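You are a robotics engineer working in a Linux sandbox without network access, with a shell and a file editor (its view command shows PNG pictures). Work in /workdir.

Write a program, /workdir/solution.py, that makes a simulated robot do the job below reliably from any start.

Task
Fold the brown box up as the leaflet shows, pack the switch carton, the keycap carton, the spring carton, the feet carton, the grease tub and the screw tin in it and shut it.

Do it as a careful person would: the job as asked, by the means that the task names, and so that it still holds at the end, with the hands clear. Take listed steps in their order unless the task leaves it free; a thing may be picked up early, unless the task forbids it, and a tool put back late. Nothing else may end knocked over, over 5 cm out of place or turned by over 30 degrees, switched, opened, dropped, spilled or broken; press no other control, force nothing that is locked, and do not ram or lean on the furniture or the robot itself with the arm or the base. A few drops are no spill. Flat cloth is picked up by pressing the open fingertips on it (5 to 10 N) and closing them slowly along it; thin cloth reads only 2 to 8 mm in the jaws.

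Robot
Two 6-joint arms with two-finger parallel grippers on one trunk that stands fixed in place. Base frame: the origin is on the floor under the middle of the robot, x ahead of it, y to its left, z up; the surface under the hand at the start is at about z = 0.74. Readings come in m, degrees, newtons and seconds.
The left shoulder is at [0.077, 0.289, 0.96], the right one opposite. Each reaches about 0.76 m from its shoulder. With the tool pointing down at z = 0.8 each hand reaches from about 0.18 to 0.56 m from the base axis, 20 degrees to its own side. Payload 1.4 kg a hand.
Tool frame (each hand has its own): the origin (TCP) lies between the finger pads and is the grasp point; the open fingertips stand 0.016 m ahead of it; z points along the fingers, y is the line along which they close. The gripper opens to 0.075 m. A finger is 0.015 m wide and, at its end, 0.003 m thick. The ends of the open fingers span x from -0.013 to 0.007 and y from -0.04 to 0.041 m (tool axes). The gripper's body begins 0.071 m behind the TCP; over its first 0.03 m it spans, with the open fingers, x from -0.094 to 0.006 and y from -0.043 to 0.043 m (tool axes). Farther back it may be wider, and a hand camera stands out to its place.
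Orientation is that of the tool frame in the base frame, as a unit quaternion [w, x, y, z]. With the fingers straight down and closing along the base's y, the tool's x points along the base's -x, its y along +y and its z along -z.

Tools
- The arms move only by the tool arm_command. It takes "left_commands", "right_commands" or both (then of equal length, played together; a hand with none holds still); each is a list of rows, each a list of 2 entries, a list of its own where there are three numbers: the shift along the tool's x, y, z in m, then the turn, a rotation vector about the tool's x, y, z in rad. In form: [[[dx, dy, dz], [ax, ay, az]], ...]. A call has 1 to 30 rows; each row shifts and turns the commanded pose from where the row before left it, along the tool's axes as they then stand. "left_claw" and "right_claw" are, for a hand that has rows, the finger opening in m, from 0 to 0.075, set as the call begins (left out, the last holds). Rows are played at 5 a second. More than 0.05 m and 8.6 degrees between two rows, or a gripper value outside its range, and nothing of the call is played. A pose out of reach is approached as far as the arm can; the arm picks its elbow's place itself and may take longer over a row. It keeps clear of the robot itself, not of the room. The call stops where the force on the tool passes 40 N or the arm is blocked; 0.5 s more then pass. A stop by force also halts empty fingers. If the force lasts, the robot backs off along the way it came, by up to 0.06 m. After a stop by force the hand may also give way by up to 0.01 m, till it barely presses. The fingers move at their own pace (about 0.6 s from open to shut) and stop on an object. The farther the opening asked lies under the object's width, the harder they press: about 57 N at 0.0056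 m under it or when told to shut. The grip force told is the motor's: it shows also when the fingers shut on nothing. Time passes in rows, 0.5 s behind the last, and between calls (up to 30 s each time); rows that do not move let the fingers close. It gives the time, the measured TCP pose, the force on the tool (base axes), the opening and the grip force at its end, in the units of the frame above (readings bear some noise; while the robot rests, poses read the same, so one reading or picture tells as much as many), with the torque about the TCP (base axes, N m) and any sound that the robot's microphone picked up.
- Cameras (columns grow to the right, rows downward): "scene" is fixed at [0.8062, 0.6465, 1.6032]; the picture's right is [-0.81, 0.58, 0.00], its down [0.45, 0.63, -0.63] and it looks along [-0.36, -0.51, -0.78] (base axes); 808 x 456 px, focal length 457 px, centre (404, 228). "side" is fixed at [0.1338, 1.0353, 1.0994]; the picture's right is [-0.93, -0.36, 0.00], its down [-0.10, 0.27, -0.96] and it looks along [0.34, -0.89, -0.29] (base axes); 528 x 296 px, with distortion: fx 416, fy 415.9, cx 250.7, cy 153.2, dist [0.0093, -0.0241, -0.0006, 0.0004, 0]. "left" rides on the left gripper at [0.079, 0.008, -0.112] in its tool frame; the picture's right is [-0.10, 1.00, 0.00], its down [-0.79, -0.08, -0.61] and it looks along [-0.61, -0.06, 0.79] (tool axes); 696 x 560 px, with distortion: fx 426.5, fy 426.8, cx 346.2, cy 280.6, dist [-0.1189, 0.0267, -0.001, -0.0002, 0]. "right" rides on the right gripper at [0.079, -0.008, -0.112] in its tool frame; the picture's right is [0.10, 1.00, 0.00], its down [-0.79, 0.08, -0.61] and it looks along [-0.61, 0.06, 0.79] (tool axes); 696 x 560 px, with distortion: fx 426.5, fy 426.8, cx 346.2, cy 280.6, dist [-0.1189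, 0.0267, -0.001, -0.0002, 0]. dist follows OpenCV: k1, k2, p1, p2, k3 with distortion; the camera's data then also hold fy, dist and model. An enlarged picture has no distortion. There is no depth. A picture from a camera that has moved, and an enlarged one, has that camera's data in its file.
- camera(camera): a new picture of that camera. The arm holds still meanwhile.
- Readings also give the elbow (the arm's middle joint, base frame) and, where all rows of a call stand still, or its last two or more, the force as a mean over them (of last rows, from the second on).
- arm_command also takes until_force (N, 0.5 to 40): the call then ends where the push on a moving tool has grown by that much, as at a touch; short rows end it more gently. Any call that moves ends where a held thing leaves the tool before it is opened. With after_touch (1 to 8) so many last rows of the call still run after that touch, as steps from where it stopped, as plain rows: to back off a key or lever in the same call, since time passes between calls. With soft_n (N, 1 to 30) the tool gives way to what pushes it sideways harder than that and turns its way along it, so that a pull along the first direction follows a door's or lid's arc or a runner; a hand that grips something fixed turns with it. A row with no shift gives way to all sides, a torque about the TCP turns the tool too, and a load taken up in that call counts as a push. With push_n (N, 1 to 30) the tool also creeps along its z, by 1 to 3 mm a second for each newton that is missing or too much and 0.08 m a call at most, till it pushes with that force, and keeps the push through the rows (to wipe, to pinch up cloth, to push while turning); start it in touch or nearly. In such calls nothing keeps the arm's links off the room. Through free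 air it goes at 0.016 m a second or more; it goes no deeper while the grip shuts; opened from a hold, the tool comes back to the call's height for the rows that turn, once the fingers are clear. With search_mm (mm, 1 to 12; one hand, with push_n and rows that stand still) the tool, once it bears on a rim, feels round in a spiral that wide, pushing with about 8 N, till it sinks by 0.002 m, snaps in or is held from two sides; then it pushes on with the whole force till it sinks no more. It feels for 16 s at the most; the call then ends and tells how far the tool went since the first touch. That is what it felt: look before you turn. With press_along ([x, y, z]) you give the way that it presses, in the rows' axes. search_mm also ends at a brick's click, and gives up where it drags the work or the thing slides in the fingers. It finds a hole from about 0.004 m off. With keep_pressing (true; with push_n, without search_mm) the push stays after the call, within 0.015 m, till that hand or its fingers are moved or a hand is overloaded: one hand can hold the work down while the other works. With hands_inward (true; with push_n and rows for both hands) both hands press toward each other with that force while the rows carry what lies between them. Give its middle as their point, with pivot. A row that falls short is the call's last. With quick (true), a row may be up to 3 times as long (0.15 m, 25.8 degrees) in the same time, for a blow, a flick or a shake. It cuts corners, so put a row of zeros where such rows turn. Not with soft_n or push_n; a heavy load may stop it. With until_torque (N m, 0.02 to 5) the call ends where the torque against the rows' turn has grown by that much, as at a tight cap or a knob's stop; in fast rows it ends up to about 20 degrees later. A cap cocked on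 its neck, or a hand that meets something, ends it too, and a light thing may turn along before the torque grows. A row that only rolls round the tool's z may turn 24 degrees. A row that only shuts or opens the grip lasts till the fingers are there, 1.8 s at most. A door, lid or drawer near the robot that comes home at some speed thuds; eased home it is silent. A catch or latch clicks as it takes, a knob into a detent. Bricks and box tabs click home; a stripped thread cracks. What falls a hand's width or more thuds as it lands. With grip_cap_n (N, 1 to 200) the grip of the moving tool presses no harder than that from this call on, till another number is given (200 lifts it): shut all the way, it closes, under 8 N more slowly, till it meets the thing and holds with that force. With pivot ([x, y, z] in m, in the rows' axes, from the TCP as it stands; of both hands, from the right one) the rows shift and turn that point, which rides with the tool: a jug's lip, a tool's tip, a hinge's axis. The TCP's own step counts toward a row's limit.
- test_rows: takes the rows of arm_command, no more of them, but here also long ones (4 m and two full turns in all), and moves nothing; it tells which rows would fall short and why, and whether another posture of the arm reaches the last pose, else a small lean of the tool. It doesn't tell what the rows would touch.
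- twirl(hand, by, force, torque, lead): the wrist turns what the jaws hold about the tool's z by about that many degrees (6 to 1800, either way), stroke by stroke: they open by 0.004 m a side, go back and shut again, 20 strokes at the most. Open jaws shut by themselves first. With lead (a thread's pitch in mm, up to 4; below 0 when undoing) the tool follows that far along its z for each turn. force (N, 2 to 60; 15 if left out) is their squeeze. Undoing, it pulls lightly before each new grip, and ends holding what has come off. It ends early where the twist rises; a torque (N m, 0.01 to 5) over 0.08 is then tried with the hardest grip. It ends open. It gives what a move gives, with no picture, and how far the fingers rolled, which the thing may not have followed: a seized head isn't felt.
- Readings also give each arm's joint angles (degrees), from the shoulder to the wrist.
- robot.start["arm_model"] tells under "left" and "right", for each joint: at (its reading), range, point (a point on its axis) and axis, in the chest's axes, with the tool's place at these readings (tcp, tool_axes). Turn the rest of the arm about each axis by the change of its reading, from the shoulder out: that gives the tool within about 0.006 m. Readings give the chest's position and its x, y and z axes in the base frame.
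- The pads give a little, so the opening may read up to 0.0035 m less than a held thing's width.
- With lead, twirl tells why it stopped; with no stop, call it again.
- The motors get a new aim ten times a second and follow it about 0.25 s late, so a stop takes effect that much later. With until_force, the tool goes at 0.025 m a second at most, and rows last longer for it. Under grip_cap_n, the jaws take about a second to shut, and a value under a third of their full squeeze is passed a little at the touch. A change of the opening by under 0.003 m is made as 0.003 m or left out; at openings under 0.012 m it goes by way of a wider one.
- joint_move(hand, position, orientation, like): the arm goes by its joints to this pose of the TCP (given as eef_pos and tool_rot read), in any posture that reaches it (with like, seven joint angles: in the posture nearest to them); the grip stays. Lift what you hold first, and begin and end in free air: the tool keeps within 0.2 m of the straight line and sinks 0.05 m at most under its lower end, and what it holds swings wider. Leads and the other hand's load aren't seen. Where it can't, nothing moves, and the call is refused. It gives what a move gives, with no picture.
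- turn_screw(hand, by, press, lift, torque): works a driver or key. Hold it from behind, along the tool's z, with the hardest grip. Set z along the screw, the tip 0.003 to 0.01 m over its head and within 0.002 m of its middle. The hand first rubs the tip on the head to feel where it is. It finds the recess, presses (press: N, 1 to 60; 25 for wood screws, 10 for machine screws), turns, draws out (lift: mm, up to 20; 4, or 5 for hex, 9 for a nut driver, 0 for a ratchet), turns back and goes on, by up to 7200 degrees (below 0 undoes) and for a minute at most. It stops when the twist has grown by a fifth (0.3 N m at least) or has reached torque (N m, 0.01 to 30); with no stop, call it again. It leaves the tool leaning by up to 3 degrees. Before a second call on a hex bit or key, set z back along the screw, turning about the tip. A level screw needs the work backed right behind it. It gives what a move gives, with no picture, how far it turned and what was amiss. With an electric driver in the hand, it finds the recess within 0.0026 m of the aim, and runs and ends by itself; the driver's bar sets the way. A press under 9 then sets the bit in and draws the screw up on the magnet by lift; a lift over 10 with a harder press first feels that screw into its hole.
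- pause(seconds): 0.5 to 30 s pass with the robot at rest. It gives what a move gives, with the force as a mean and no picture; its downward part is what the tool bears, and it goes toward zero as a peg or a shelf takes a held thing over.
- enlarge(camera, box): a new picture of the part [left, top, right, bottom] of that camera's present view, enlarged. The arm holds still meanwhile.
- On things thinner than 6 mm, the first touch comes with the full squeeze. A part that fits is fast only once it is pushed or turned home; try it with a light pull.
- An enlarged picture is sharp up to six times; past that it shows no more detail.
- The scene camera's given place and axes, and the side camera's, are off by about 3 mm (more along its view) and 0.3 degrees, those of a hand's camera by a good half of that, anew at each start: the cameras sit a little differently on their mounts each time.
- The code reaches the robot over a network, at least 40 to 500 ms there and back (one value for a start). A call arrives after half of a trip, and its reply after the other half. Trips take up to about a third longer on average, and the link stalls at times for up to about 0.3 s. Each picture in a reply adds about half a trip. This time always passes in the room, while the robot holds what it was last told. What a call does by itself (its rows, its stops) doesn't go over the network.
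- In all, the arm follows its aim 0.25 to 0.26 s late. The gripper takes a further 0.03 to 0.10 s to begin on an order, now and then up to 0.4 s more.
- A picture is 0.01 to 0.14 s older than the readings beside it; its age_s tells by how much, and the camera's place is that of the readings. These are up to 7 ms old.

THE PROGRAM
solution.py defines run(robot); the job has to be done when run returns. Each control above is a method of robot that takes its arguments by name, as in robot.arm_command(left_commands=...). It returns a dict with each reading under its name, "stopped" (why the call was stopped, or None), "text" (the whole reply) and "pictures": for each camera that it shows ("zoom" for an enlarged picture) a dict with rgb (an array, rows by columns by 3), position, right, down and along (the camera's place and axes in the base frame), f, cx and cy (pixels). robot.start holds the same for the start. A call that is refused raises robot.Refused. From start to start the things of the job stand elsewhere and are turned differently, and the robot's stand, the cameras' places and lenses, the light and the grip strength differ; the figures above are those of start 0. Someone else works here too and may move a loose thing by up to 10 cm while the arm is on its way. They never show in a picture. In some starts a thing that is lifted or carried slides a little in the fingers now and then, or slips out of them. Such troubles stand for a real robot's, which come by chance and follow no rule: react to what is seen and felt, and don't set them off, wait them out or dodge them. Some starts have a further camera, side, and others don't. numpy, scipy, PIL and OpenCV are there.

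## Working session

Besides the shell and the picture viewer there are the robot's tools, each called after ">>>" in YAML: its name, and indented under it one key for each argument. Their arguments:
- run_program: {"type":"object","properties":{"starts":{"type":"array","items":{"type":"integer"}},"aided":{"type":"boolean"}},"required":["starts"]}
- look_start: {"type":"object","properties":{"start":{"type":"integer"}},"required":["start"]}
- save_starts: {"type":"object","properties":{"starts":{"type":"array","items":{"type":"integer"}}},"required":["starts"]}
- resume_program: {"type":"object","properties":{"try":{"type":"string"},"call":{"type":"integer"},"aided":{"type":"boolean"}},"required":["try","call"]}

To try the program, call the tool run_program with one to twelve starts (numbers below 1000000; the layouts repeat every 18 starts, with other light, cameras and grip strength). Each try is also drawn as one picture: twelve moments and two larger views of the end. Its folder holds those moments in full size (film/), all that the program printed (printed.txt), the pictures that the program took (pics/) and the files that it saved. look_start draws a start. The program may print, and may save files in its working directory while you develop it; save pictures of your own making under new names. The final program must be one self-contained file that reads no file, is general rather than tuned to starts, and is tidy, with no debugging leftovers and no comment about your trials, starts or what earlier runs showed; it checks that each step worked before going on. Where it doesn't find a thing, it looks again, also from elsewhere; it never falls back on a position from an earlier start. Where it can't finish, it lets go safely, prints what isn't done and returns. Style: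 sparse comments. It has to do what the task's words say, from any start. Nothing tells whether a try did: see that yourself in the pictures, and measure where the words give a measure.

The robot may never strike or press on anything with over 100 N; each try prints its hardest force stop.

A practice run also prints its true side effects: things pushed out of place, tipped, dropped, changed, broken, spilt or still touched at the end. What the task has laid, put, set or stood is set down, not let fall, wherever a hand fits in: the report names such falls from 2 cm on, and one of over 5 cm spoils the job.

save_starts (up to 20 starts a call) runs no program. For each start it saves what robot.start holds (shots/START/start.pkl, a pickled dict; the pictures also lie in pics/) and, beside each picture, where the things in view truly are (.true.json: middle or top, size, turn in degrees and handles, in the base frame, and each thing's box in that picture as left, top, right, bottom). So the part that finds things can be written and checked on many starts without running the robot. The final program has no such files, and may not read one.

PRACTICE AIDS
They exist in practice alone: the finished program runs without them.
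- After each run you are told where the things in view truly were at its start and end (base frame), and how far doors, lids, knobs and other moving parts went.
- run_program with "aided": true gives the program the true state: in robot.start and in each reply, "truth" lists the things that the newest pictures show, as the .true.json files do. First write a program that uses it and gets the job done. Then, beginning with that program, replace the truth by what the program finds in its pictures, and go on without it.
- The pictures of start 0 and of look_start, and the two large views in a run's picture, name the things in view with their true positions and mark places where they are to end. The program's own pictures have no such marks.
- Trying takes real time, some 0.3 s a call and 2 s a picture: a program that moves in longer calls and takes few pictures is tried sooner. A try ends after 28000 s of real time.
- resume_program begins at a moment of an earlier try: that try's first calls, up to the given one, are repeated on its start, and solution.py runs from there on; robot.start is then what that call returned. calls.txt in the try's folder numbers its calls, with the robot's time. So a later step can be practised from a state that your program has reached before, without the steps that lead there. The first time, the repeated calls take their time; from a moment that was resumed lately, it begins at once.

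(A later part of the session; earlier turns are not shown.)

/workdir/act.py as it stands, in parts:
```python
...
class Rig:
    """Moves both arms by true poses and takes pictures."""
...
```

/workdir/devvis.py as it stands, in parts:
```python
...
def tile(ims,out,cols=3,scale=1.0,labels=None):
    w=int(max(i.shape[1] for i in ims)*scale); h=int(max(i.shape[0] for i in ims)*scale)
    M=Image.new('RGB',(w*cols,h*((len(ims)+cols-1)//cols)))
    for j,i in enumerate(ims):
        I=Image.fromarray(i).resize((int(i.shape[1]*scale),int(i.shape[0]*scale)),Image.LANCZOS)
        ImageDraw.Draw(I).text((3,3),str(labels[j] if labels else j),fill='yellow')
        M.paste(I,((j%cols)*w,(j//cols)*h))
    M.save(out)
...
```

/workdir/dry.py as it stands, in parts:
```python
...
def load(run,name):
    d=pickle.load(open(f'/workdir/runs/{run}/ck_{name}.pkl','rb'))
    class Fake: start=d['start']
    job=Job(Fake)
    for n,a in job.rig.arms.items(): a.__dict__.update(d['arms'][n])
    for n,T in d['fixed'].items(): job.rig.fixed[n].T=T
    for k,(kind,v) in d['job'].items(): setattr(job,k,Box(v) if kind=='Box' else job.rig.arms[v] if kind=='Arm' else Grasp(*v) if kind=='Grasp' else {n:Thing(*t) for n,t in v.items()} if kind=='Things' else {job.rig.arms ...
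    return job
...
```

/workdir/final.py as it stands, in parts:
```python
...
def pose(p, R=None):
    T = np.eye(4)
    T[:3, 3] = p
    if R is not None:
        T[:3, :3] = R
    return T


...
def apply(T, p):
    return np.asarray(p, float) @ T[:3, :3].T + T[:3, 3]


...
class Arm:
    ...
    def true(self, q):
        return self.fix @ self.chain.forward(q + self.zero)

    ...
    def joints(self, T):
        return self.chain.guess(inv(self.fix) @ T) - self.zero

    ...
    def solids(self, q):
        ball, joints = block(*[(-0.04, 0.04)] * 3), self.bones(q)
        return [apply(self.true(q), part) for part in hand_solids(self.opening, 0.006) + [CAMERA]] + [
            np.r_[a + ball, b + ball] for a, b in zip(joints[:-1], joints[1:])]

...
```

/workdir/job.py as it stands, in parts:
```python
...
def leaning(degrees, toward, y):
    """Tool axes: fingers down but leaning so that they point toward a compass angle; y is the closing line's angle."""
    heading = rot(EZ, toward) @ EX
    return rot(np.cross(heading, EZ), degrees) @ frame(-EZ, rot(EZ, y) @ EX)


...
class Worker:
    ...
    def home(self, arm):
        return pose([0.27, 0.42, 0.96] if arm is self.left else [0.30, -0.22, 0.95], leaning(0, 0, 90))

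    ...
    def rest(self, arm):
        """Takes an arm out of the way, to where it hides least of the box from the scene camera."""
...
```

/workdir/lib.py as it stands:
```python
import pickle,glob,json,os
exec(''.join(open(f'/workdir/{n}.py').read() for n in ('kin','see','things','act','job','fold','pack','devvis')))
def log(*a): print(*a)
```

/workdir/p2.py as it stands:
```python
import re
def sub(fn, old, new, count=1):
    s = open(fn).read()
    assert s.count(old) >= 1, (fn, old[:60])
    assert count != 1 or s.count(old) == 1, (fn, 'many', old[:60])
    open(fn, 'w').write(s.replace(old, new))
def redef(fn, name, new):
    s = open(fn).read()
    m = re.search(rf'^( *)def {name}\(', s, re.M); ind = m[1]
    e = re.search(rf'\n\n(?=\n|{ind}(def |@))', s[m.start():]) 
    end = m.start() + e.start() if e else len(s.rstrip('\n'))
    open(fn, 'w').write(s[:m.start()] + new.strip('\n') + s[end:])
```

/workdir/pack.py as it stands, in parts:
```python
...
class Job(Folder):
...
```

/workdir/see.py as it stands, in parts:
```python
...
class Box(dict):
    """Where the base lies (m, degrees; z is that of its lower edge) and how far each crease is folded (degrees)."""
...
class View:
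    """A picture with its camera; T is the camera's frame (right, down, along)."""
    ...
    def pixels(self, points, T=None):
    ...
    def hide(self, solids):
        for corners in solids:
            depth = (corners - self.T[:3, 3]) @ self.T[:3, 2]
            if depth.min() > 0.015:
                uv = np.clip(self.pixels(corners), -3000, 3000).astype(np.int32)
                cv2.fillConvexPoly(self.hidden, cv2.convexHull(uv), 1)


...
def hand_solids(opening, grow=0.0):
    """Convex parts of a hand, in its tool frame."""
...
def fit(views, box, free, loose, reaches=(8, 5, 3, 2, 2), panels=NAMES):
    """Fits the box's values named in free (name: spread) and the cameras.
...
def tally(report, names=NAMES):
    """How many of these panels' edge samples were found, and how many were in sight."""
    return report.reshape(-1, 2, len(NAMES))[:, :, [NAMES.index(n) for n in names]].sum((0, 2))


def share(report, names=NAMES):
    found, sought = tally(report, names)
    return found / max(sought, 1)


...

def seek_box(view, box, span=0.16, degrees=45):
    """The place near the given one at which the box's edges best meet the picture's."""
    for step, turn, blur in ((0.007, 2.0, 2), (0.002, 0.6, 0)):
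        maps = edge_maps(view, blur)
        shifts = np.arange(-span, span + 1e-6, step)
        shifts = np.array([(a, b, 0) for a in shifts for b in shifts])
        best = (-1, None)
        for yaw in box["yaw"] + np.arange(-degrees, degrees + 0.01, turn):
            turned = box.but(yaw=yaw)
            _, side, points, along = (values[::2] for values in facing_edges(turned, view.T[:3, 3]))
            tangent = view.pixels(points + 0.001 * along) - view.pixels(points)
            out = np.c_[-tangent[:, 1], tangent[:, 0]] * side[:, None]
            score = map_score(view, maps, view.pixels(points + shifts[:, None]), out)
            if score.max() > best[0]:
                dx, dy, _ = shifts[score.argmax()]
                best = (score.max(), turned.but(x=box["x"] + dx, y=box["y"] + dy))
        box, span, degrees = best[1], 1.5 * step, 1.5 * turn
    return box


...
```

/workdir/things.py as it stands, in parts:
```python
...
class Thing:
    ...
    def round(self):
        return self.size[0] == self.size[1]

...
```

```bash
cd /workdir && sed -n 305,396p job.py; grep -n "def solids" -A22 act.py; grep -n "def swing" -A28 act.py
```

```text
        self.rig.fixed["scene"].T = view.T @ inv(view.told) @ self.rig.fixed["scene"].told

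    def overview(self, room=1.7):
        corners = np.concatenate([apply(T, PANELS[name][3]) for name, T in self.box.panels().items()])
        middle = (corners.min(0) + corners.max(0)) / 2
        return self.rig.picture("scene", middle, room * np.linalg.norm(corners - middle, axis=1).max())

    def look(self, *arms, afar=False, **spreads):
        """Finds the box and its creases anew, given how unsure they are; corrects the arms' idea of their poses, too.

        With afar, each of the arms first goes to where its camera shows the whole box."""
        free = {name: 2 for name in NAMES[1:] if self.box[name] and name not in self.locked}
        free.update(dict(x=0.006, y=0.006, yaw=2.0), **dict(z=0.002, roll=1.0) if self.box["roll"] else {})
        free.update(spreads)
        for grasp in self.holds.values():
            free.pop(grasp.name, None)
        place = {key: free[key] for key in PLACE if key in free}
        sure = [name for name in NAMES if all(free.get(crease, 0) < 8 for crease in lineage(name))]
        views, loose = [self.overview(1.7 + 0.4 * afar)], [None]
        box, report = fit(views, self.box, place, loose, (20, 12, 8, 5, 3, 2), sure)
        if share(report, sure) < 0.55:
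            other, found = fit(views, seek_box(views[0], self.box, 0.11, 30), place, loose, (8, 5, 3, 2), sure)
            if share(found, sure) > 0.55 and tally(found, sure)[0] > max(40, 1.2 * tally(report, sure)[0]):
                box = other
            elif share(report, sure) < 0.4:
                box = self.box
        for arm in arms:
            if afar:
                self.travel(arm, self.vantage(arm, spreads))
            arm.fix = np.eye(4)
            views.append(self.rig.picture(arm.name))
            loose.append((0.002, 0.5, arm.now[:3, 3]))
        starts = [view.T for view in views]
        self.box, report = refit(views, box, free, loose)
        for arm, view, start in zip(arms, views[1:], starts[1:]):
            arm.fix = view.T @ inv(start)
        check(self, views, report, spreads, arms[0] if arms else None)
        if tally(report)[1] > 30 and share(report) < 0.35:
            self.box = box
            raise Trouble("the box doesn't look as expected")
        return report

    def weigh(self, arm, spots, force, avoid=None):
        """Holds the box down by pressing shut fingers on it at one of the spots (panel, x, y in mm), clear of avoid."""
        def tool(way, lift=0.0):
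            (_, x, y), *angles = way
            return self.box.frame @ at((x, y, 1.5 + lift), leaning(*angles))

        touched = [spot[0] for spot in spots] + ["table"]
        if self.weight is arm:
            if self.gap(arm, arm.q, 0, touched=touched, other=avoid) > 0.005:
                return
            self.unweigh()
        away = apply(self.box.frame, np.r_[spots[0][1:], 0] / 1000) - arm.chain.points[0]
        heading = round(math.degrees(math.atan2(away[1], away[0])) - self.box["yaw"])
        ways = itertools.product(spots, (0, 15, 25, 35, 45), heading + np.array([0, -30, 30, -60, 60]), heading + np.arange(-180, 180, 45))
        options = [(2 * spots.index(way[0]) + 0.1 * abs(way[1] - 25), arm, way, [(tool(way, lift), 0, self.box) for lift in (0, 40)])
                   for way in ways]
        way = self.choose(options, touched, "a place to hold the box down", avoid)[1]
        arm.contact = TIP
        self.travel(arm, tool(way, 40), 0.0)
        self.rig.move(arm, tool(way, 8), tool(way), step=0.008)
        self.rig.press(arm, -min(force, 0.05 / np.linalg.norm(arm.give(EZ))) * EZ, 4)
        self.weight = arm

    def unweigh(self):
        arm, self.weight = self.weight, None
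        if arm:
            self.rig.press(arm, 0 * EZ, 4)
            self.rig.move(arm, shifted(arm.goal, 0.04 * EZ), step=0.015)

    def rest(self, arm):
        """Takes an arm out of the way, to where it hides least of the box from the scene camera."""
        if self.weight is arm:
            self.unweigh()
        scene, s = self.rig.fixed["scene"], 1 if arm is self.left else -1
        uv = scene.pixels(edge_points(self.box)[0][CUT])

        def cost(option):
            scene.hidden[:] = 0
            scene.hide(arm.solids(arm.joints(option[1])))
            return option[0] - scene.shows(uv).mean()

        places = [(0.0, self.home(arm)), (0.02, pose([0.06, s * 0.53, 0.96], leaning(0, 0, 90 + 90 * s))),
                  (0.2, pose([0.22, s * 0.16, 0.99], leaning(0, 0, 90 - 40 * s)))]
        places = [place for place in places if self.gap(arm, arm.joints(place[1]), arm.claw) > 0.03] or places
        more, T = min(places, key=cost)
        self.travel(arm, T)
        if more > 0.1:
            self.inward.add(arm.name)
162:    def solids(self, q):
163-        ball, joints = block(*[(-0.04, 0.04)] * 3), self.bones(q)
164-        return [apply(self.true(q), part) for part in hand_solids(self.opening, 0.006) + [CAMERA]] + [
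165-            np.r_[a + ball, b + ball] for a, b in zip(joints[:-1], joints[1:])]
166-
167-    def cloud(self, q, opening):
168-        """Points on the fingers and their load, points on the rest of the hand, and points along the arm's bones."""
169-        T, joints = self.true(q), self.bones(q)
170-        fingers = np.r_[FINGER + EY * opening / 2, (FINGER + EY * opening / 2) * [1, -1, 1], self.load]
171-        return apply(T, fingers), apply(T, BODY), spine(joints)
172-
173-    def hull(self, poses=None):
174-        """What the arm takes up now, or at all these poses."""
175-        postures = [self.q] if poses is None else map(self.joints, poses)
176-        fingers, body, bones = map(np.concatenate, zip(*[self.cloud(q, self.claw) for q in postures]))
177-        return [(cKDTree(np.r_[fingers[::4], body]), 0.0), (cKDTree(bones), BONE)]
178-
179-
180-class Rig:
181-    """Moves both arms by true poses and takes pictures."""
182-
183-    def __init__(self, robot):
184-        self.robot = robot
293:    def swing(self, arm, T):
294-        """By the joints, through free air; also tells the arm its aim afresh."""
295-        q = arm.plan([T])[0]
296-        aim = arm.chain.forward(q)
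297-        self.call("joint_move", hand=arm.name, position=aim[:3, 3].tolist(), orientation=to_quat(aim[:3, :3]),
298-                  like=np.degrees(np.insert(q, 2, 0)).tolist())
299-        arm.restart(q)
300-        arm.adrift = False
301-
302-    def picture(self, name, around=None, size=None):
303-        """A new view; of a fixed camera enlarged to size (m) round a point, if given."""
304-        if name in self.arms:
305-            arm = self.arms[name]
306-            view = View(self.call("camera", camera=name)["pictures"][name], arm.now @ arm.mount)
307-            view.q = arm.q
308-            view.hide([apply(arm.now, part) for part in hand_solids(arm.opening, 0.002)])
309-            other = self.arms[OTHER[name]]
310-            view.hide(other.solids(other.q))
311-            return view
312-        whole = self.fixed[name]
313-        if around is None:
314-            view = View(self.call("camera", camera=name)["pictures"][name], whole.T)
315-        else:
316-            half = 0.5 * size * whole.f[0] / np.linalg.norm(around - whole.T[:3, 3]) * whole.size / whole.size[1]
317-            half = np.minimum(half, whole.size / 2 - 1)
318-            middle = np.clip(whole.pixels(around), half, whole.size - half)
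319-            reply = self.call("enlarge", camera=name, box=[int(v) for v in np.r_[middle - half, middle + half]])
320-            view = View(reply["pictures"]["zoom"])
321-            view.T = whole.T @ inv(whole.told) @ view.told
```

```bash
cd /workdir && ls runs/092_start51/pics | grep png | head -14 | tr '\n' ' '; head -16 runs/092_start51/calls.txt | tr '\n' '|'; python3 - <<'E'
import cv2,glob,numpy as np
fs=sorted(glob.glob('/workdir/runs/092_start51/pics/*scene.png'))
fs=[fs[i] for i in (0,2,3,4)]
cv2.imwrite('/workdir/tmp.png',np.vstack([np.hstack([cv2.resize(cv2.imread(f),None,fx=.75,fy=.75,interpolation=cv2.INTER_AREA) for f in fs[i:i+2]]) for i in (0,2)]))
E
sed -n 180,215p act.py; sed -n 1,30p act.py; grep -n "def bones" -A8 act.py; grep -n "def spine" -A8 act.py
```

```text
000_left.png 000_right.png 000_scene.png 000_side.png 003_scene.png 006_scene.png 009_scene.png 012_zoom.png 024_scene.png 027_scene.png 030_scene.png 033_zoom.png 045_scene.png 048_scene.png 1 1.4 s joint_move|2 2.7 s joint_move|3 2.8 s camera|4 5.8 s arm_command|5 6.8 s arm_command|6 6.9 s camera|7 9.5 s arm_command|8 10.5 s arm_command|9 10.6 s camera|10 13.2 s arm_command|11 14.2 s arm_command|12 14.3 s enlarge|13 15.8 s arm_command|14 17.0 s arm_command|15 18.4 s arm_command|16 19.6 s arm_command|class Rig:
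    """Moves both arms by true poses and takes pictures."""

    def __init__(self, robot):
        self.robot = robot
        self.arms = {name: Arm(name, robot.start) for name in OTHER}
        self.left, self.right = self.arms["left"], self.arms["right"]
        self.fixed = {name: View(picture) for name, picture in robot.start["pictures"].items() if name not in OTHER}
        self.reply, self.clicks = None, 0

    def call(self, control, **arguments):
        try:
            reply = getattr(self.robot, control)(**arguments)
        except self.robot.Refused as refusal:
            for arm in self.arms.values():
                arm.restart()
                arm.adrift = True
            raise Trouble(f"a call was refused: {refusal}") from refusal
        if "left_eef_pos" in reply:
            self.reply = reply
            self.clicks += sum(line.count("click") for line in reply["text"].splitlines() if line.startswith("heard"))
            for arm in self.arms.values():
                arm.update(reply)
        return reply

    def send(self, aims, claws, **options):
        """Plays commanded poses, a list for each moving arm."""
        for arm, claw in claws.items():
            arm.claw = claw
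        arguments = {arm.name + "_claw": float(claw) for arm, claw in claws.items()}
        aims = list(zip(*[[(arm, T) for T in poses] for arm, poses in aims.items()]))
        while aims:
            rows, reached = {arm: [] for arm, _ in aims[0]}, []
            while aims and len(reached) < 30:
                n = max(len(line(arm.told, T, 0.048, 8.3)) for arm, T in aims[0])
                reached.append([(arm, between(arm.told, T, 1 / n)) for arm, T in aims[0]])


# ---------------------------------------------------------------- the arms

STIFFNESS = np.array([80.0, 80, 80, 10, 10, 10])
OPEN = 0.075
TIP = np.array([0.0, 0.0, 0.0155])


def surface(solids, step=0.009):
    points = []
    for corners in solids:
        for a, b, c in corners[ConvexHull(corners).simplices]:
            n = math.ceil(max(map(np.linalg.norm, (a - b, b - c, c - a))) / step)
            points += [a + (i * (b - a) + j * (c - a)) / n for i in range(n + 1) for j in range(n + 1 - i)]
    points = np.array(points)
    return points[np.unique(np.round(points / step), axis=0, return_index=True)[1]]


CAMERA = block((-0.02, 0.105), (-0.02, 0.02), (-0.14, -0.105))
BODY = surface(hand_solids(0)[:2] + [CAMERA], 0.012)
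FINGER = surface(hand_solids(0)[5:], 0.006)
BONE = 0.038
PLATFORM = np.array([0.163, 0.0, 0.865])
SHORTFALL = r"short by ([\d.]+) m and ([\d.]+) degrees"
PARTING = r"row (\d+) \((\w+) hand\): the held thing left"


class Trouble(Exception):
    """A step did not work."""
155:    def bones(self, q):
156-        """The arm's middle line, from its foot to the wrist's motor."""
157-        chain, links = self.chain, self.chain.links(q + self.zero)
158-        points = (0, chain.points[0]), (1, chain.points[1]), (2, chain.points[2]), (2, chain.knee), (3, chain.points[3]), \
159-            (5, apply(chain.tool, chain.wrist)), (3, chain.motor)
160-        return apply(self.fix, [apply(links[j], point) for j, point in points])
161-
162-    def solids(self, q):
163-        ball, joints = block(*[(-0.04, 0.04)] * 3), self.bones(q)
53:def spine(joints):
54-    return np.concatenate([np.linspace(a, b, n, endpoint=False) for a, b, n in zip(joints, joints[1:], (2, 10, 2, 10, 3, 2))] + [joints[-1:]])
55-
56-
57-class Arm:
58-    """One arm: what it reads, what it was told, and how its true pose differs from both."""
59-
60-    def __init__(self, name, start):
61-        self.name = name
```

View /workdir/tmp.png

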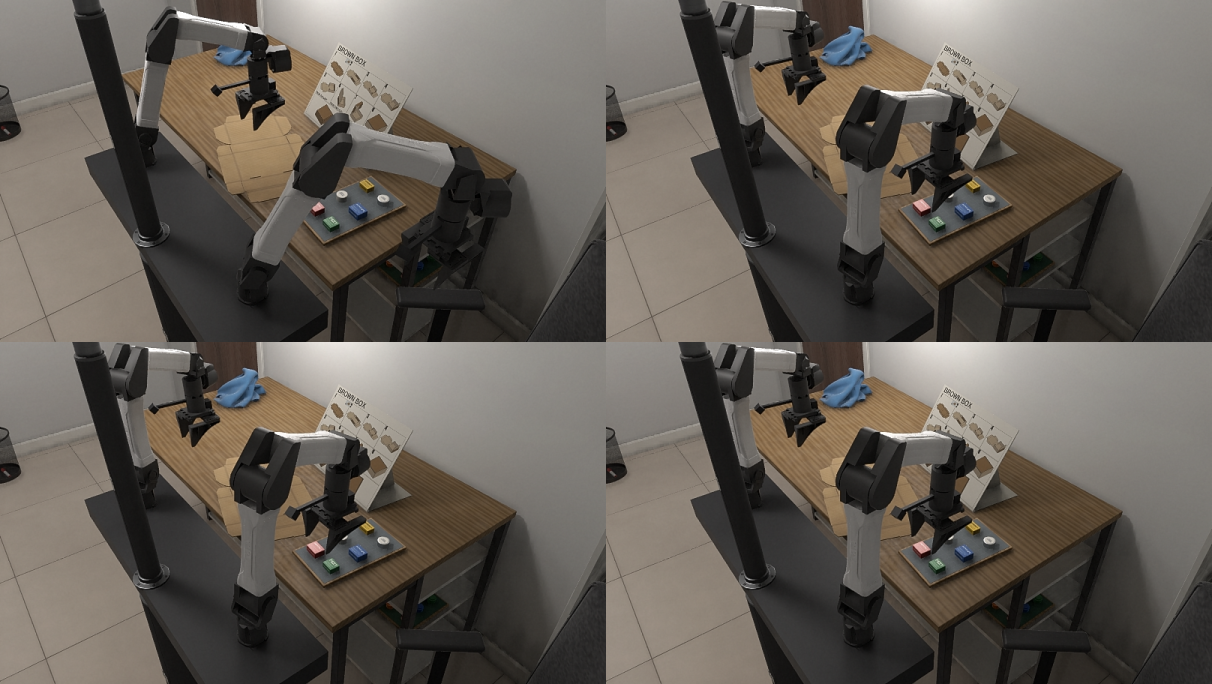

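```bash
cd /workdir && cat > t71.py <<'E'
from lib import *
import types,collections
S=sorted(int(s.split('/')[1]) for s in glob.glob('shots/*'))
rows=[]
for s in S:
    st=pickle.load(open(f'shots/{s}/start.pkl','rb'))
    p=st['pictures']['scene']['position']
    a=np.degrees(np.arctan2(p[1]-0.1,p[0]-0.45))%360
    rows.append((a,s,np.round(st['left_eef_pos'],2).tolist(),np.round(st['right_eef_pos'],2).tolist(),np.round(st['right_joint angles']).tolist()))
rows.sort()
for r in rows:
    if r[0]>200 or r[1]<5: print(round(r[0]),*r[1:])
print(np.array([r[2] for r in rows]).min(0),np.array([r[2] for r in rows]).max(0))
E
python3 t71.py; sed -n 57,100p act.py
```

```text
57 0 [0.32, 0.1, 0.95] [0.35, -0.19, 0.95] [19.0, 18.0, 0.0, 91.0, 72.0, 90.0, 19.0]
75 3 [0.32, 0.1, 0.98] [0.34, -0.19, 0.95] [18.0, 16.0, 0.0, 92.0, 71.0, 90.0, 18.0]
105 1 [0.31, 0.12, 0.99] [0.34, -0.2, 0.97] [17.0, 15.0, 0.0, 89.0, 76.0, 89.0, 17.0]
121 4 [0.31, 0.13, 1.0] [0.26, -0.47, 0.99] [-35.0, 5.0, 0.0, 98.0, 77.0, 90.0, -35.0]
128 2 [0.31, 0.13, 0.98] [0.26, -0.47, 0.97] [-34.0, 5.0, 0.0, 101.0, 74.0, 91.0, -34.0]
215 223 [0.31, 0.13, 0.95] [0.3, -0.55, 0.95] [-41.0, 24.0, 0.0, 82.0, 74.0, 91.0, -40.0]
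225 212 [0.36, 0.17, 0.95] [0.26, -0.47, 0.99] [-35.0, 5.0, 0.0, 98.0, 77.0, 90.0, -35.0]
225 217 [0.31, 0.14, 0.98] [0.32, -0.54, 0.95] [-38.0, 24.0, 0.0, 81.0, 74.0, 91.0, -37.0]
233 200 [0.3, 0.15, 1.0] [0.26, -0.47, 1.0] [-34.0, 5.0, 0.0, 95.0, 80.0, 91.0, -34.0]
249 206 [0.36, 0.17, 0.95] [0.32, -0.53, 0.95] [-37.0, 24.0, 0.0, 82.0, 74.0, 91.0, -36.0]
250 225 [0.36, 0.16, 0.95] [0.26, -0.47, 0.99] [-34.0, 5.0, 0.0, 96.0, 78.0, 91.0, -34.0]
252 208 [0.36, 0.16, 0.95] [0.25, -0.48, 1.01] [-37.0, 5.0, 0.0, 92.0, 83.0, 91.0, -37.0]
260 12 [0.26, 0.08, 1.0] [0.31, -0.54, 0.95] [-39.0, 24.0, 0.0, 81.0, 74.0, 91.0, -39.0]
260 219 [0.35, 0.18, 0.95] [0.32, -0.53, 0.95] [-36.0, 24.0, 0.0, 81.0, 74.0, 90.0, -36.0]
273 257 [0.3, 0.14, 1.0] [0.25, -0.48, 1.02] [-36.0, 6.0, 0.0, 89.0, 85.0, 90.0, -36.0]
282 246 [0.31, 0.13, 0.95] [0.31, -0.54, 0.95] [-39.0, 24.0, 0.0, 81.0, 74.0, 91.0, -39.0]
288 239 [0.31, 0.12, 0.95] [0.31, -0.54, 0.95] [-39.0, 24.0, 0.0, 81.0, 74.0, 91.0, -38.0]
296 9 [0.36, 0.17, 0.95] [0.32, -0.53, 0.95] [-36.0, 24.0, 0.0, 81.0, 74.0, 91.0, -36.0]
303 227 [0.31, 0.12, 0.95] [0.3, -0.15, 1.01] [27.0, 10.0, 0.0, 87.0, 82.0, 90.0, 27.0]
307 10 [0.31, 0.13, 0.95] [0.38, -0.23, 0.95] [10.0, 20.0, 0.0, 87.0, 72.0, 90.0, 10.0]
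308 244 [0.31, 0.13, 0.95] [0.33, -0.21, 0.95] [15.0, 12.0, 0.0, 97.0, 70.0, 90.0, 15.0]
316 228 [0.31, 0.11, 0.98] [0.3, -0.14, 1.01] [29.0, 12.0, 0.0, 85.0, 83.0, 90.0, 29.0]
333 201 [0.32, 0.1, 0.95] [0.35, -0.19, 0.95] [19.0, 17.0, 0.0, 91.0, 72.0, 90.0, 19.0]
348 254 [0.32, 0.11, 0.98] [0.35, -0.19, 0.95] [18.0, 17.0, 0.0, 92.0, 72.0, 90.0, 18.0]
[0.25 0.06 0.95] [0.36 0.18 1.02]
class Arm:
    """One arm: what it reads, what it was told, and how its true pose differs from both."""

    def __init__(self, name, start):
        self.name = name
        self.chain = Chain(start["arm_model"][name], pose(start["chest position"], np.array(start["chest axes"]).T))
        self.zero = np.zeros(6)
        self.fix = np.eye(4)
        self.claw = OPEN
        self.adrift = False
        self.load = np.zeros((0, 3))
        self.update(start)
        self.mount = inv(self.chain.forward(self.q)) @ View(start["pictures"][name]).told
        self.restart()

    def update(self, reply):
        told = pose(reply[self.name + "_eef_pos"], from_quat(reply[self.name + "_tool_rot"]))
        self.q = self.chain.solve(told, np.radians(reply[self.name + "_joint angles"])[[0, 1, 3, 4, 5, 6]])
        self.opening = reply[self.name + "_opening"]
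        self.force = np.array(reply[self.name + "_contact_force"])

    def restart(self, q=None):
        self.want = (self.q if q is None else q).copy()
        self.lead = np.zeros(6)
        self.push, self.contact = np.zeros(3), TIP
        self.told = self.chain.forward(self.want)

    def true(self, q):
        return self.fix @ self.chain.forward(q + self.zero)

    @property
    def now(self):
        return self.true(self.q)

    @property
    def goal(self):
        return self.true(self.want)

    @property
    def miss(self):
        """Where the touching point is, seen from its goal."""
        return apply(self.now, self.contact) - apply(self.goal, self.contact)

    def joints(self, T):
```

```bash
cd /workdir && cat > t72.py <<'E'
from lib import *
import types
ims=[]
for s in (200,223,212,206):
    st=pickle.load(open(f'shots/{s}/start.pkl','rb'))
    rig=Rig(types.SimpleNamespace(start=st))
    v=rig.fixed['scene']
    for arm in rig.arms.values(): v.hide(arm.solids(arm.q))
    im=np.clip(255*(v.rgb/255.)**0.6,0,255).astype(np.uint8).copy()
    cs,_=cv2.findContours(v.hidden,cv2.RETR_LIST,cv2.CHAIN_APPROX_SIMPLE); cv2.drawContours(im,cs,-1,(255,0,0),1)
    ims.append(im)
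tile(ims,'tmp.png',2,0.8)
E
python3 t72.py
```

```text
(no output)
```

View /workdir/tmp.png

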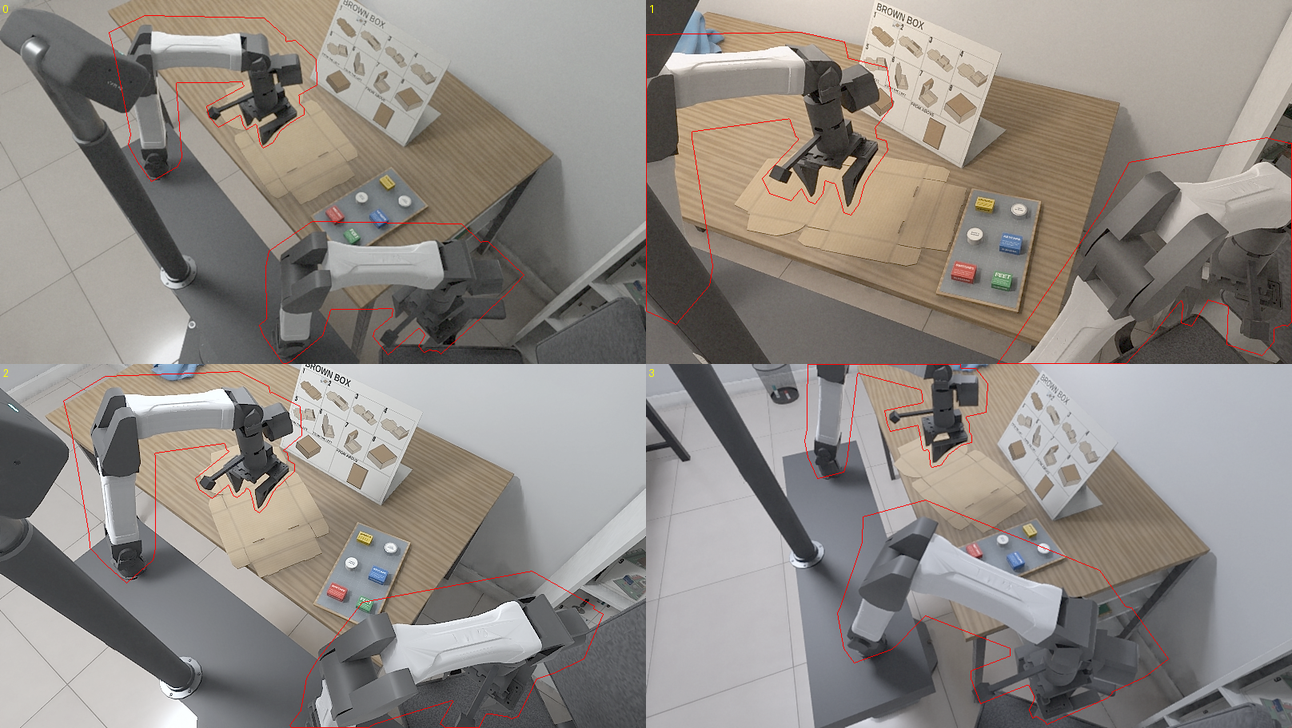

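```bash
cd /workdir && grep -n "self.rest(\|self.home(" *.py | grep -v "^\(t[0-9]\|e[0-9x]\|fold_\|solution\|final\|h[0-9]\|p[0-9]\|ed\)" | cut -c1-140; grep -n "def unhand" -A14 fold.py; grep -n "def bring" -A50 fold.py
```

```text
fold.py:252:            self.rest(arm)
fold.py:296:        self.rest(right)
fold.py:364:                    self.rest(self.left)
fold.py:369:        self.rest(self.left)
fold.py:370:        self.rest(self.right)
fold.py:396:        self.rest(right)
fold.py:515:            self.rest(self.left)
fold.py:523:            self.rest(self.right)
fold.py:524:            self.rest(self.left)
fold.py:555:        self.rest(left)
fold.py:567:                self.rest(self.left)
fold.py:585:        self.rest(arm)
fold.py:700:        self.rest(self.left)
fold.py:701:        self.rest(self.right)
job.py:160:        trees, home = [[[arm.want]], [[goal]]], arm.joints(self.home(arm))
job.py:189:            self.travel(arm, self.home(arm))
job.py:218:            T = pose(self.home(arm)[:3, 3] + up * EZ, leaning(lean, toward, toward + 90 + turn))
job.py:235:            self.rest(self.left)
job.py:236:            self.rest(self.right)
job.py:243:            rig.swing(arm, self.home(arm))
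job.py:260:            self.travel(arm, self.home(arm))
job.py:388:        places = [(0.0, self.home(arm)), (0.02, pose([0.06, s * 0.53, 0.96], leaning(0, 0, 90 + 90 * s))),
pack.py:47:            T = self.home(arm) if place is None else at(place[0], leaning(place[1], place[2], place[2] + 90))
pack.py:236:                self.rest(arm)
590:    def unhand(self):
591-        """The right hand leaves the box where it is to be packed and shut."""
592-        self.make_room()
593-        if self.right in self.holds:
594-            self.carry(self.right, stationed(self.box, "packing"))
595-            self.release(self.right)
596-            self.look(self.right)
597-
598-    def poke(self, point, lean, way, opening=0.0):
599-        """The pose in which the front finger touches a point, leaning toward the box's back; way is slant and flip."""
600-        R = self.box.frame[:3, :3] @ rot(EX, lean) @ rot(EY, way[0]) @ frame(-EZ, way[1] * EY)
601-        return at(1000 * point, R, TIP - EY * way[1] * opening / 2)
602-
603-    def prop(self):
604-        """The right hand plants its shut fingers on the table against the front, so that the box can't slide that way."""
234:    def bring(self, station, within=0.015):
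235-        """Draws the box to a station by whichever wall a hand gets at."""
236-        walls = ["front"] if "front" in self.locked else []
237-        walls += [name for name in ("near", "far") if self.box[name] > 65]
238-        for _ in range(3):
239-            goal = stationed(self.box, station)
240-            if apart(self.box, goal) < (0.011 if self.attempt else within):
241-                return
242-            for name in walls:
243-                plans = [(40 * (1 - part), [squared(blend(self.box, goal, u * part), name) for u in (0.5, 1)]) for part in (1, 0.5)]
244-                with contextlib.suppress(NoWay):
245-                    arm, plan = self.pinch(wall_grasps(name), plans, [squared(self.box, name)[name] - self.box[name]])
246-                    break
247-            else:
248-                raise NoWay("no hand gets at the box")
249-            self.carry(arm, plan[1])
250-            self.release(arm)
251-            self.look(arm, **self.doubt(name, 5))
252-            self.rest(arm)
253-
254-    def hold(self, arm, station, force=10):
255-        """The arm holds the box down at a station: the left by the near side, the right by the finished front wall."""
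256-        if arm not in self.holds:
257-            self.bring(station, 0.06)
258-            name = "front" if arm is self.right else "near"
259-            placed = squared(stationed(self.box, station), name)
260-            if arm is self.right:
261-                grasps = wall_grasps("front")
262-                states = [tipped(placed, -16)] + [stationed(self.box, name) for name in ("near wing", "far wing", "packing")]
263-            else:
264-                best, states = (0, [tipped(placed, 21, "lid")]) if station == "ears" else (20, [tipped(placed, 14), stationed(placed, "roll")])
265-                grasps = [(0.6 * abs(slant - best), Grasp("near", 33, -42, slant, flip)) for slant in (20, 15, 10, 0) for flip in (1, -1)]
266-            self.pinch(grasps, [(0, states)], [placed[name] - self.box[name]], [arm])
267-        before = self.box
268-        self.carry(arm, stationed(self.box, station))
269-        self.rig.press(arm, -force * EZ, 4)
270-        if self.box is not before:
271-            self.look()
272-
273-    def overbend(self, arm, name, to, rest):
274-        """Holds a pinched panel far over till its crease has given, and brings it back to where it will stay."""
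275-        self.steer([arm], self.box.but({name: to}), {arm: 0 * EZ}, degrees=3)
276-        snap(self, f'{name} {to}', 1000 * apply(inv(self.box.frame), arm.now[:3, 3]), 0.3); state(self, arm)
277-        self.pause(18)
278-        self.steer([arm], self.box.but({name: max(settled(rest, to, 99), 70)}), degrees=6)
279-        self.box[name] = settled(rest, to, 99)
280-
281-    def lever(self):
282-        """The left hand tips the blank, so that the right can take the flat far side by its front ear and turn it up."""
283-        left, right, ear = self.left, self.right, "far front ear"
284-        self.hold(left, "ears", 0)
```

```bash
cd /workdir && python3 - <<'E'
from p2 import *
sub('see.py','''def seek_box(view, box, span=0.16, degrees=45):
    """The place near the given one at which the box's edges best meet the picture's."""
    for step, turn, blur in ((0.007, 2.0, 2), (0.002, 0.6, 0)):''','''def seek_box(view, box, span=0.16, degrees=45, slack=0):
    """The place near the given one at which the box's edges best meet the picture's, give or take slack pixels."""
    for step, turn, blur in ((0.007, 2.0, 2 + slack), (0.002, 0.6, slack)):''')
sub('job.py','''        places = [(0.0, self.home(arm)), (0.02, pose([0.06, s * 0.53, 0.96], leaning(0, 0, 90 + 90 * s))),
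                  (0.2,''','''        places = [(0.0, self.home(arm)), (0.02, pose([0.06, s * 0.53, 0.96], leaning(0, 0, 90 + 90 * s))),
                  (0.03, pose([0.31, s * 0.54, 0.96], leaning(0, 0, 90))), (0.2,''')
E
cat > t73.py <<'E'
from lib import *
import types,sys
cv2.setNumThreads(0)
from multiprocessing import Pool
def log(*a): pass
def one(s):
    st=pickle.load(open(f'shots/{s}/start.pkl','rb'))
    tr=[t for t in json.load(open(f'shots/{s}/pics/000_scene.true.json'))['things'] if t['name']=='brown box'][0]
    j=Job(types.SimpleNamespace(start=st)); rig=j.rig
    err=lambda b:(round(1000*math.hypot(b['x']-tr['centre'][0],b['y']-tr['centre'][1])),round(b['yaw']-tr['yaw']))
    real=[p for arm in rig.arms.values() for p in arm.solids(arm.q)]
    if sys.argv[1]=='hand':
        arm=j.left; v=View(st['pictures']['left']); v.hide([apply(arm.now, part) for part in hand_solids(arm.opening, 0.004)])
        return s,[err(seek_box(v,Box(x=0.45,y=0.2),slack=k)) for k in (3,6)]
    went={}
    def travel(arm,T,claw=None): arm.q=arm.joints(T); went[arm.name]=T[:2,3].round(2).tolist()
    j.travel=travel
    for a in (j.left,j.right): travel(a,j.home(a))
    j.rest(j.left); j.rest(j.right)
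    v=View(st['pictures']['scene']); v.hide(real)
    for arm in rig.arms.values(): v.hide(arm.solids(arm.q))
    b,rep=fit([v], seek_box(v, Box(x=0.45, y=0.2)), dict(x=0.01, y=0.01, yaw=2), [None], (4, 3, 2, 2))
    return s,err(b),round(float(share(rep)),2),int(tally(rep)[1]),went['left'],went['right']
S=sorted(int(s.split('/')[1]) for s in glob.glob('shots/*'))
with Pool(2) as p: R=p.map(one,S)
if sys.argv[1]=='hand': print(R)
else:
    for r in R:
        if r[1][0]>14 or r[2]<0.62 or r[3]<250 or r[5]!=[0.3,-0.22]: print(r)
    print(len(R), np.percentile([r[2] for r in R],[0,5,50]))
E
export OMP_NUM_THREADS=1 OPENBLAS_NUM_THREADS=1; time python3 t73.py scene; time python3 t73.py hand
```

```text
(6, (13, -1), 0.58, 369, [0.06, 0.53], [0.3, -0.22])
(12, (11, 0), 0.65, 226, [0.27, 0.42], [0.06, -0.53])
(200, (5, 0), 0.96, 291, [0.27, 0.42], [0.06, -0.53])
(206, (3, 0), 0.89, 263, [0.27, 0.42], [0.06, -0.53])
(208, (3, 0), 0.88, 274, [0.27, 0.42], [0.06, -0.53])
(217, (3, 0), 0.83, 283, [0.27, 0.42], [0.06, -0.53])
(219, (8, 0), 0.82, 305, [0.27, 0.42], [0.06, -0.53])
(221, (12, 0), 0.61, 365, [0.22, 0.16], [0.3, -0.22])
(225, (10, 0), 0.86, 276, [0.27, 0.42], [0.06, -0.53])
(257, (3, 1), 0.83, 369, [0.27, 0.42], [0.06, -0.53])
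78 [0.58  0.727 0.865]
[(0, [(17, 0), (17, 0)]), (1, [(8, -4), (8, -4)]), (2, [(22, 4), (23, 3)]), (3, [(4, 3), (6, 3)]), (4, [(9, -3), (9, -3)]), (5, [(32, 3), (33, 3)]), (6, [(13, 0), (13, 0)]), (7, [(17, -2), (18, -1)]), (8, [(4, 2), (4, 2)]), (9, [(7, 1), (7, 1)]), (10, [(16, 0), (18, 0)]), (11, [(11, 1), (12, 2)]), (12, [(24, 0), (24, 0)]), (13, [(18, 6), (18, 6)]), (14, [(11, 1), (11, 1)]), (15, [(1, 2), (1, 2)]), (16, [(24, 0), (24, 0)]), (17, [(19, 0), (19, 0)]), (47, [(16, 2), (16, 2)]), (200, [(20, 3), (20, 3)]), (201, [(7, 3), (7, 3)]), (202, [(6, -3), (6, -3)]), (203, [(26, 2), (29, 2)]), (204, [(13, 0), (13, 0)]), (205, [(20, -2), (20, -2)]), (206, [(5, 2), (5, 2)]), (207, [(7, 1), (7, 1)]), (208, [(16, 0), (16, 0)]), (209, [(13, 1), (13, 1)]), (210, [(17, 0), (17, 0)]), (211, [(20, 6), (20, 6)]), (212, [(10, 1), (10, 1)]), (213, [(6, 3), (6, 2)]), (214, [(21, 0), (21, 0)]), (215, [(14, 0), (14, 0)]), (216, [(15, 1), (16, 1)]), (217, [(8, -4), (8, -4)]), (218, [(20, 3), (20, 3)]), (219, [(5, 3), (5, 3)]), (220, [(7, -3), (7, -3)]), (221, [(30, 3), (31, 3)]), (222, [(11, 0), (12, 0)]), (223, [(17, -2), (18, -2)]), (224, [(3, 2), (3, 2)]), (225, [(7, 1), (7, 1)]), (226, [(23, 0), (22, 0)]), (227, [(13, 1), (14, 1)]), (228, [(17, 0), (17, 0)]), (229, [(18, 6), (18, 6)]), (230, [(7, 1), (7, 1)]), (231, [(4, 2), (4, 3)]), (232, [(21, 0), (21, 0)]), (233, [(21, 0), (21, 0)]), (234, [(18, 0), (19, 0)]), (235, [(6, -4), (6, -4)]), (236, [(28, 3), (26, 3)]), (237, [(4, 3), (4, 3)]), (238, [(8, -3), (8, -3)]), (239, [(26, 3), (28, 2)]), (240, [(5, 0), (7, 0)]), (241, [(20, -2), (20, -1)]), (242, [(7, 2), (6, 3)]), (243, [(7, 1), (7, 1)]), (244, [(23, 0), (22, 0)]), (245, [(16, 2), (18, 2)]), (246, [(18, 0), (18, 0)]), (247, [(28, 6), (28, 6)]), (248, [(9, 1), (9, 1)]),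 (249, [(6, 2), (6, 2)]), (250, [(17, 0), (19, 0)]), (251, [(23, 0), (21, 0)]), (252, [(19, 1), (20, 1)]), (253, [(13, -3), (13, -3)]), (254, [(23, 3), (23, 3)]), (255, [(7, 3), (7, 3)]), (256, [(5, -3), (5, -3)]), (257, [(34, 3), (32, 2)]), (258, [(19, 0), (19, 0)])]
real	1m1.590s
user	1m58.290s
sys	0m1.395s

real	2m14.092s
user	4m15.164s
sys	0m2.578s
```

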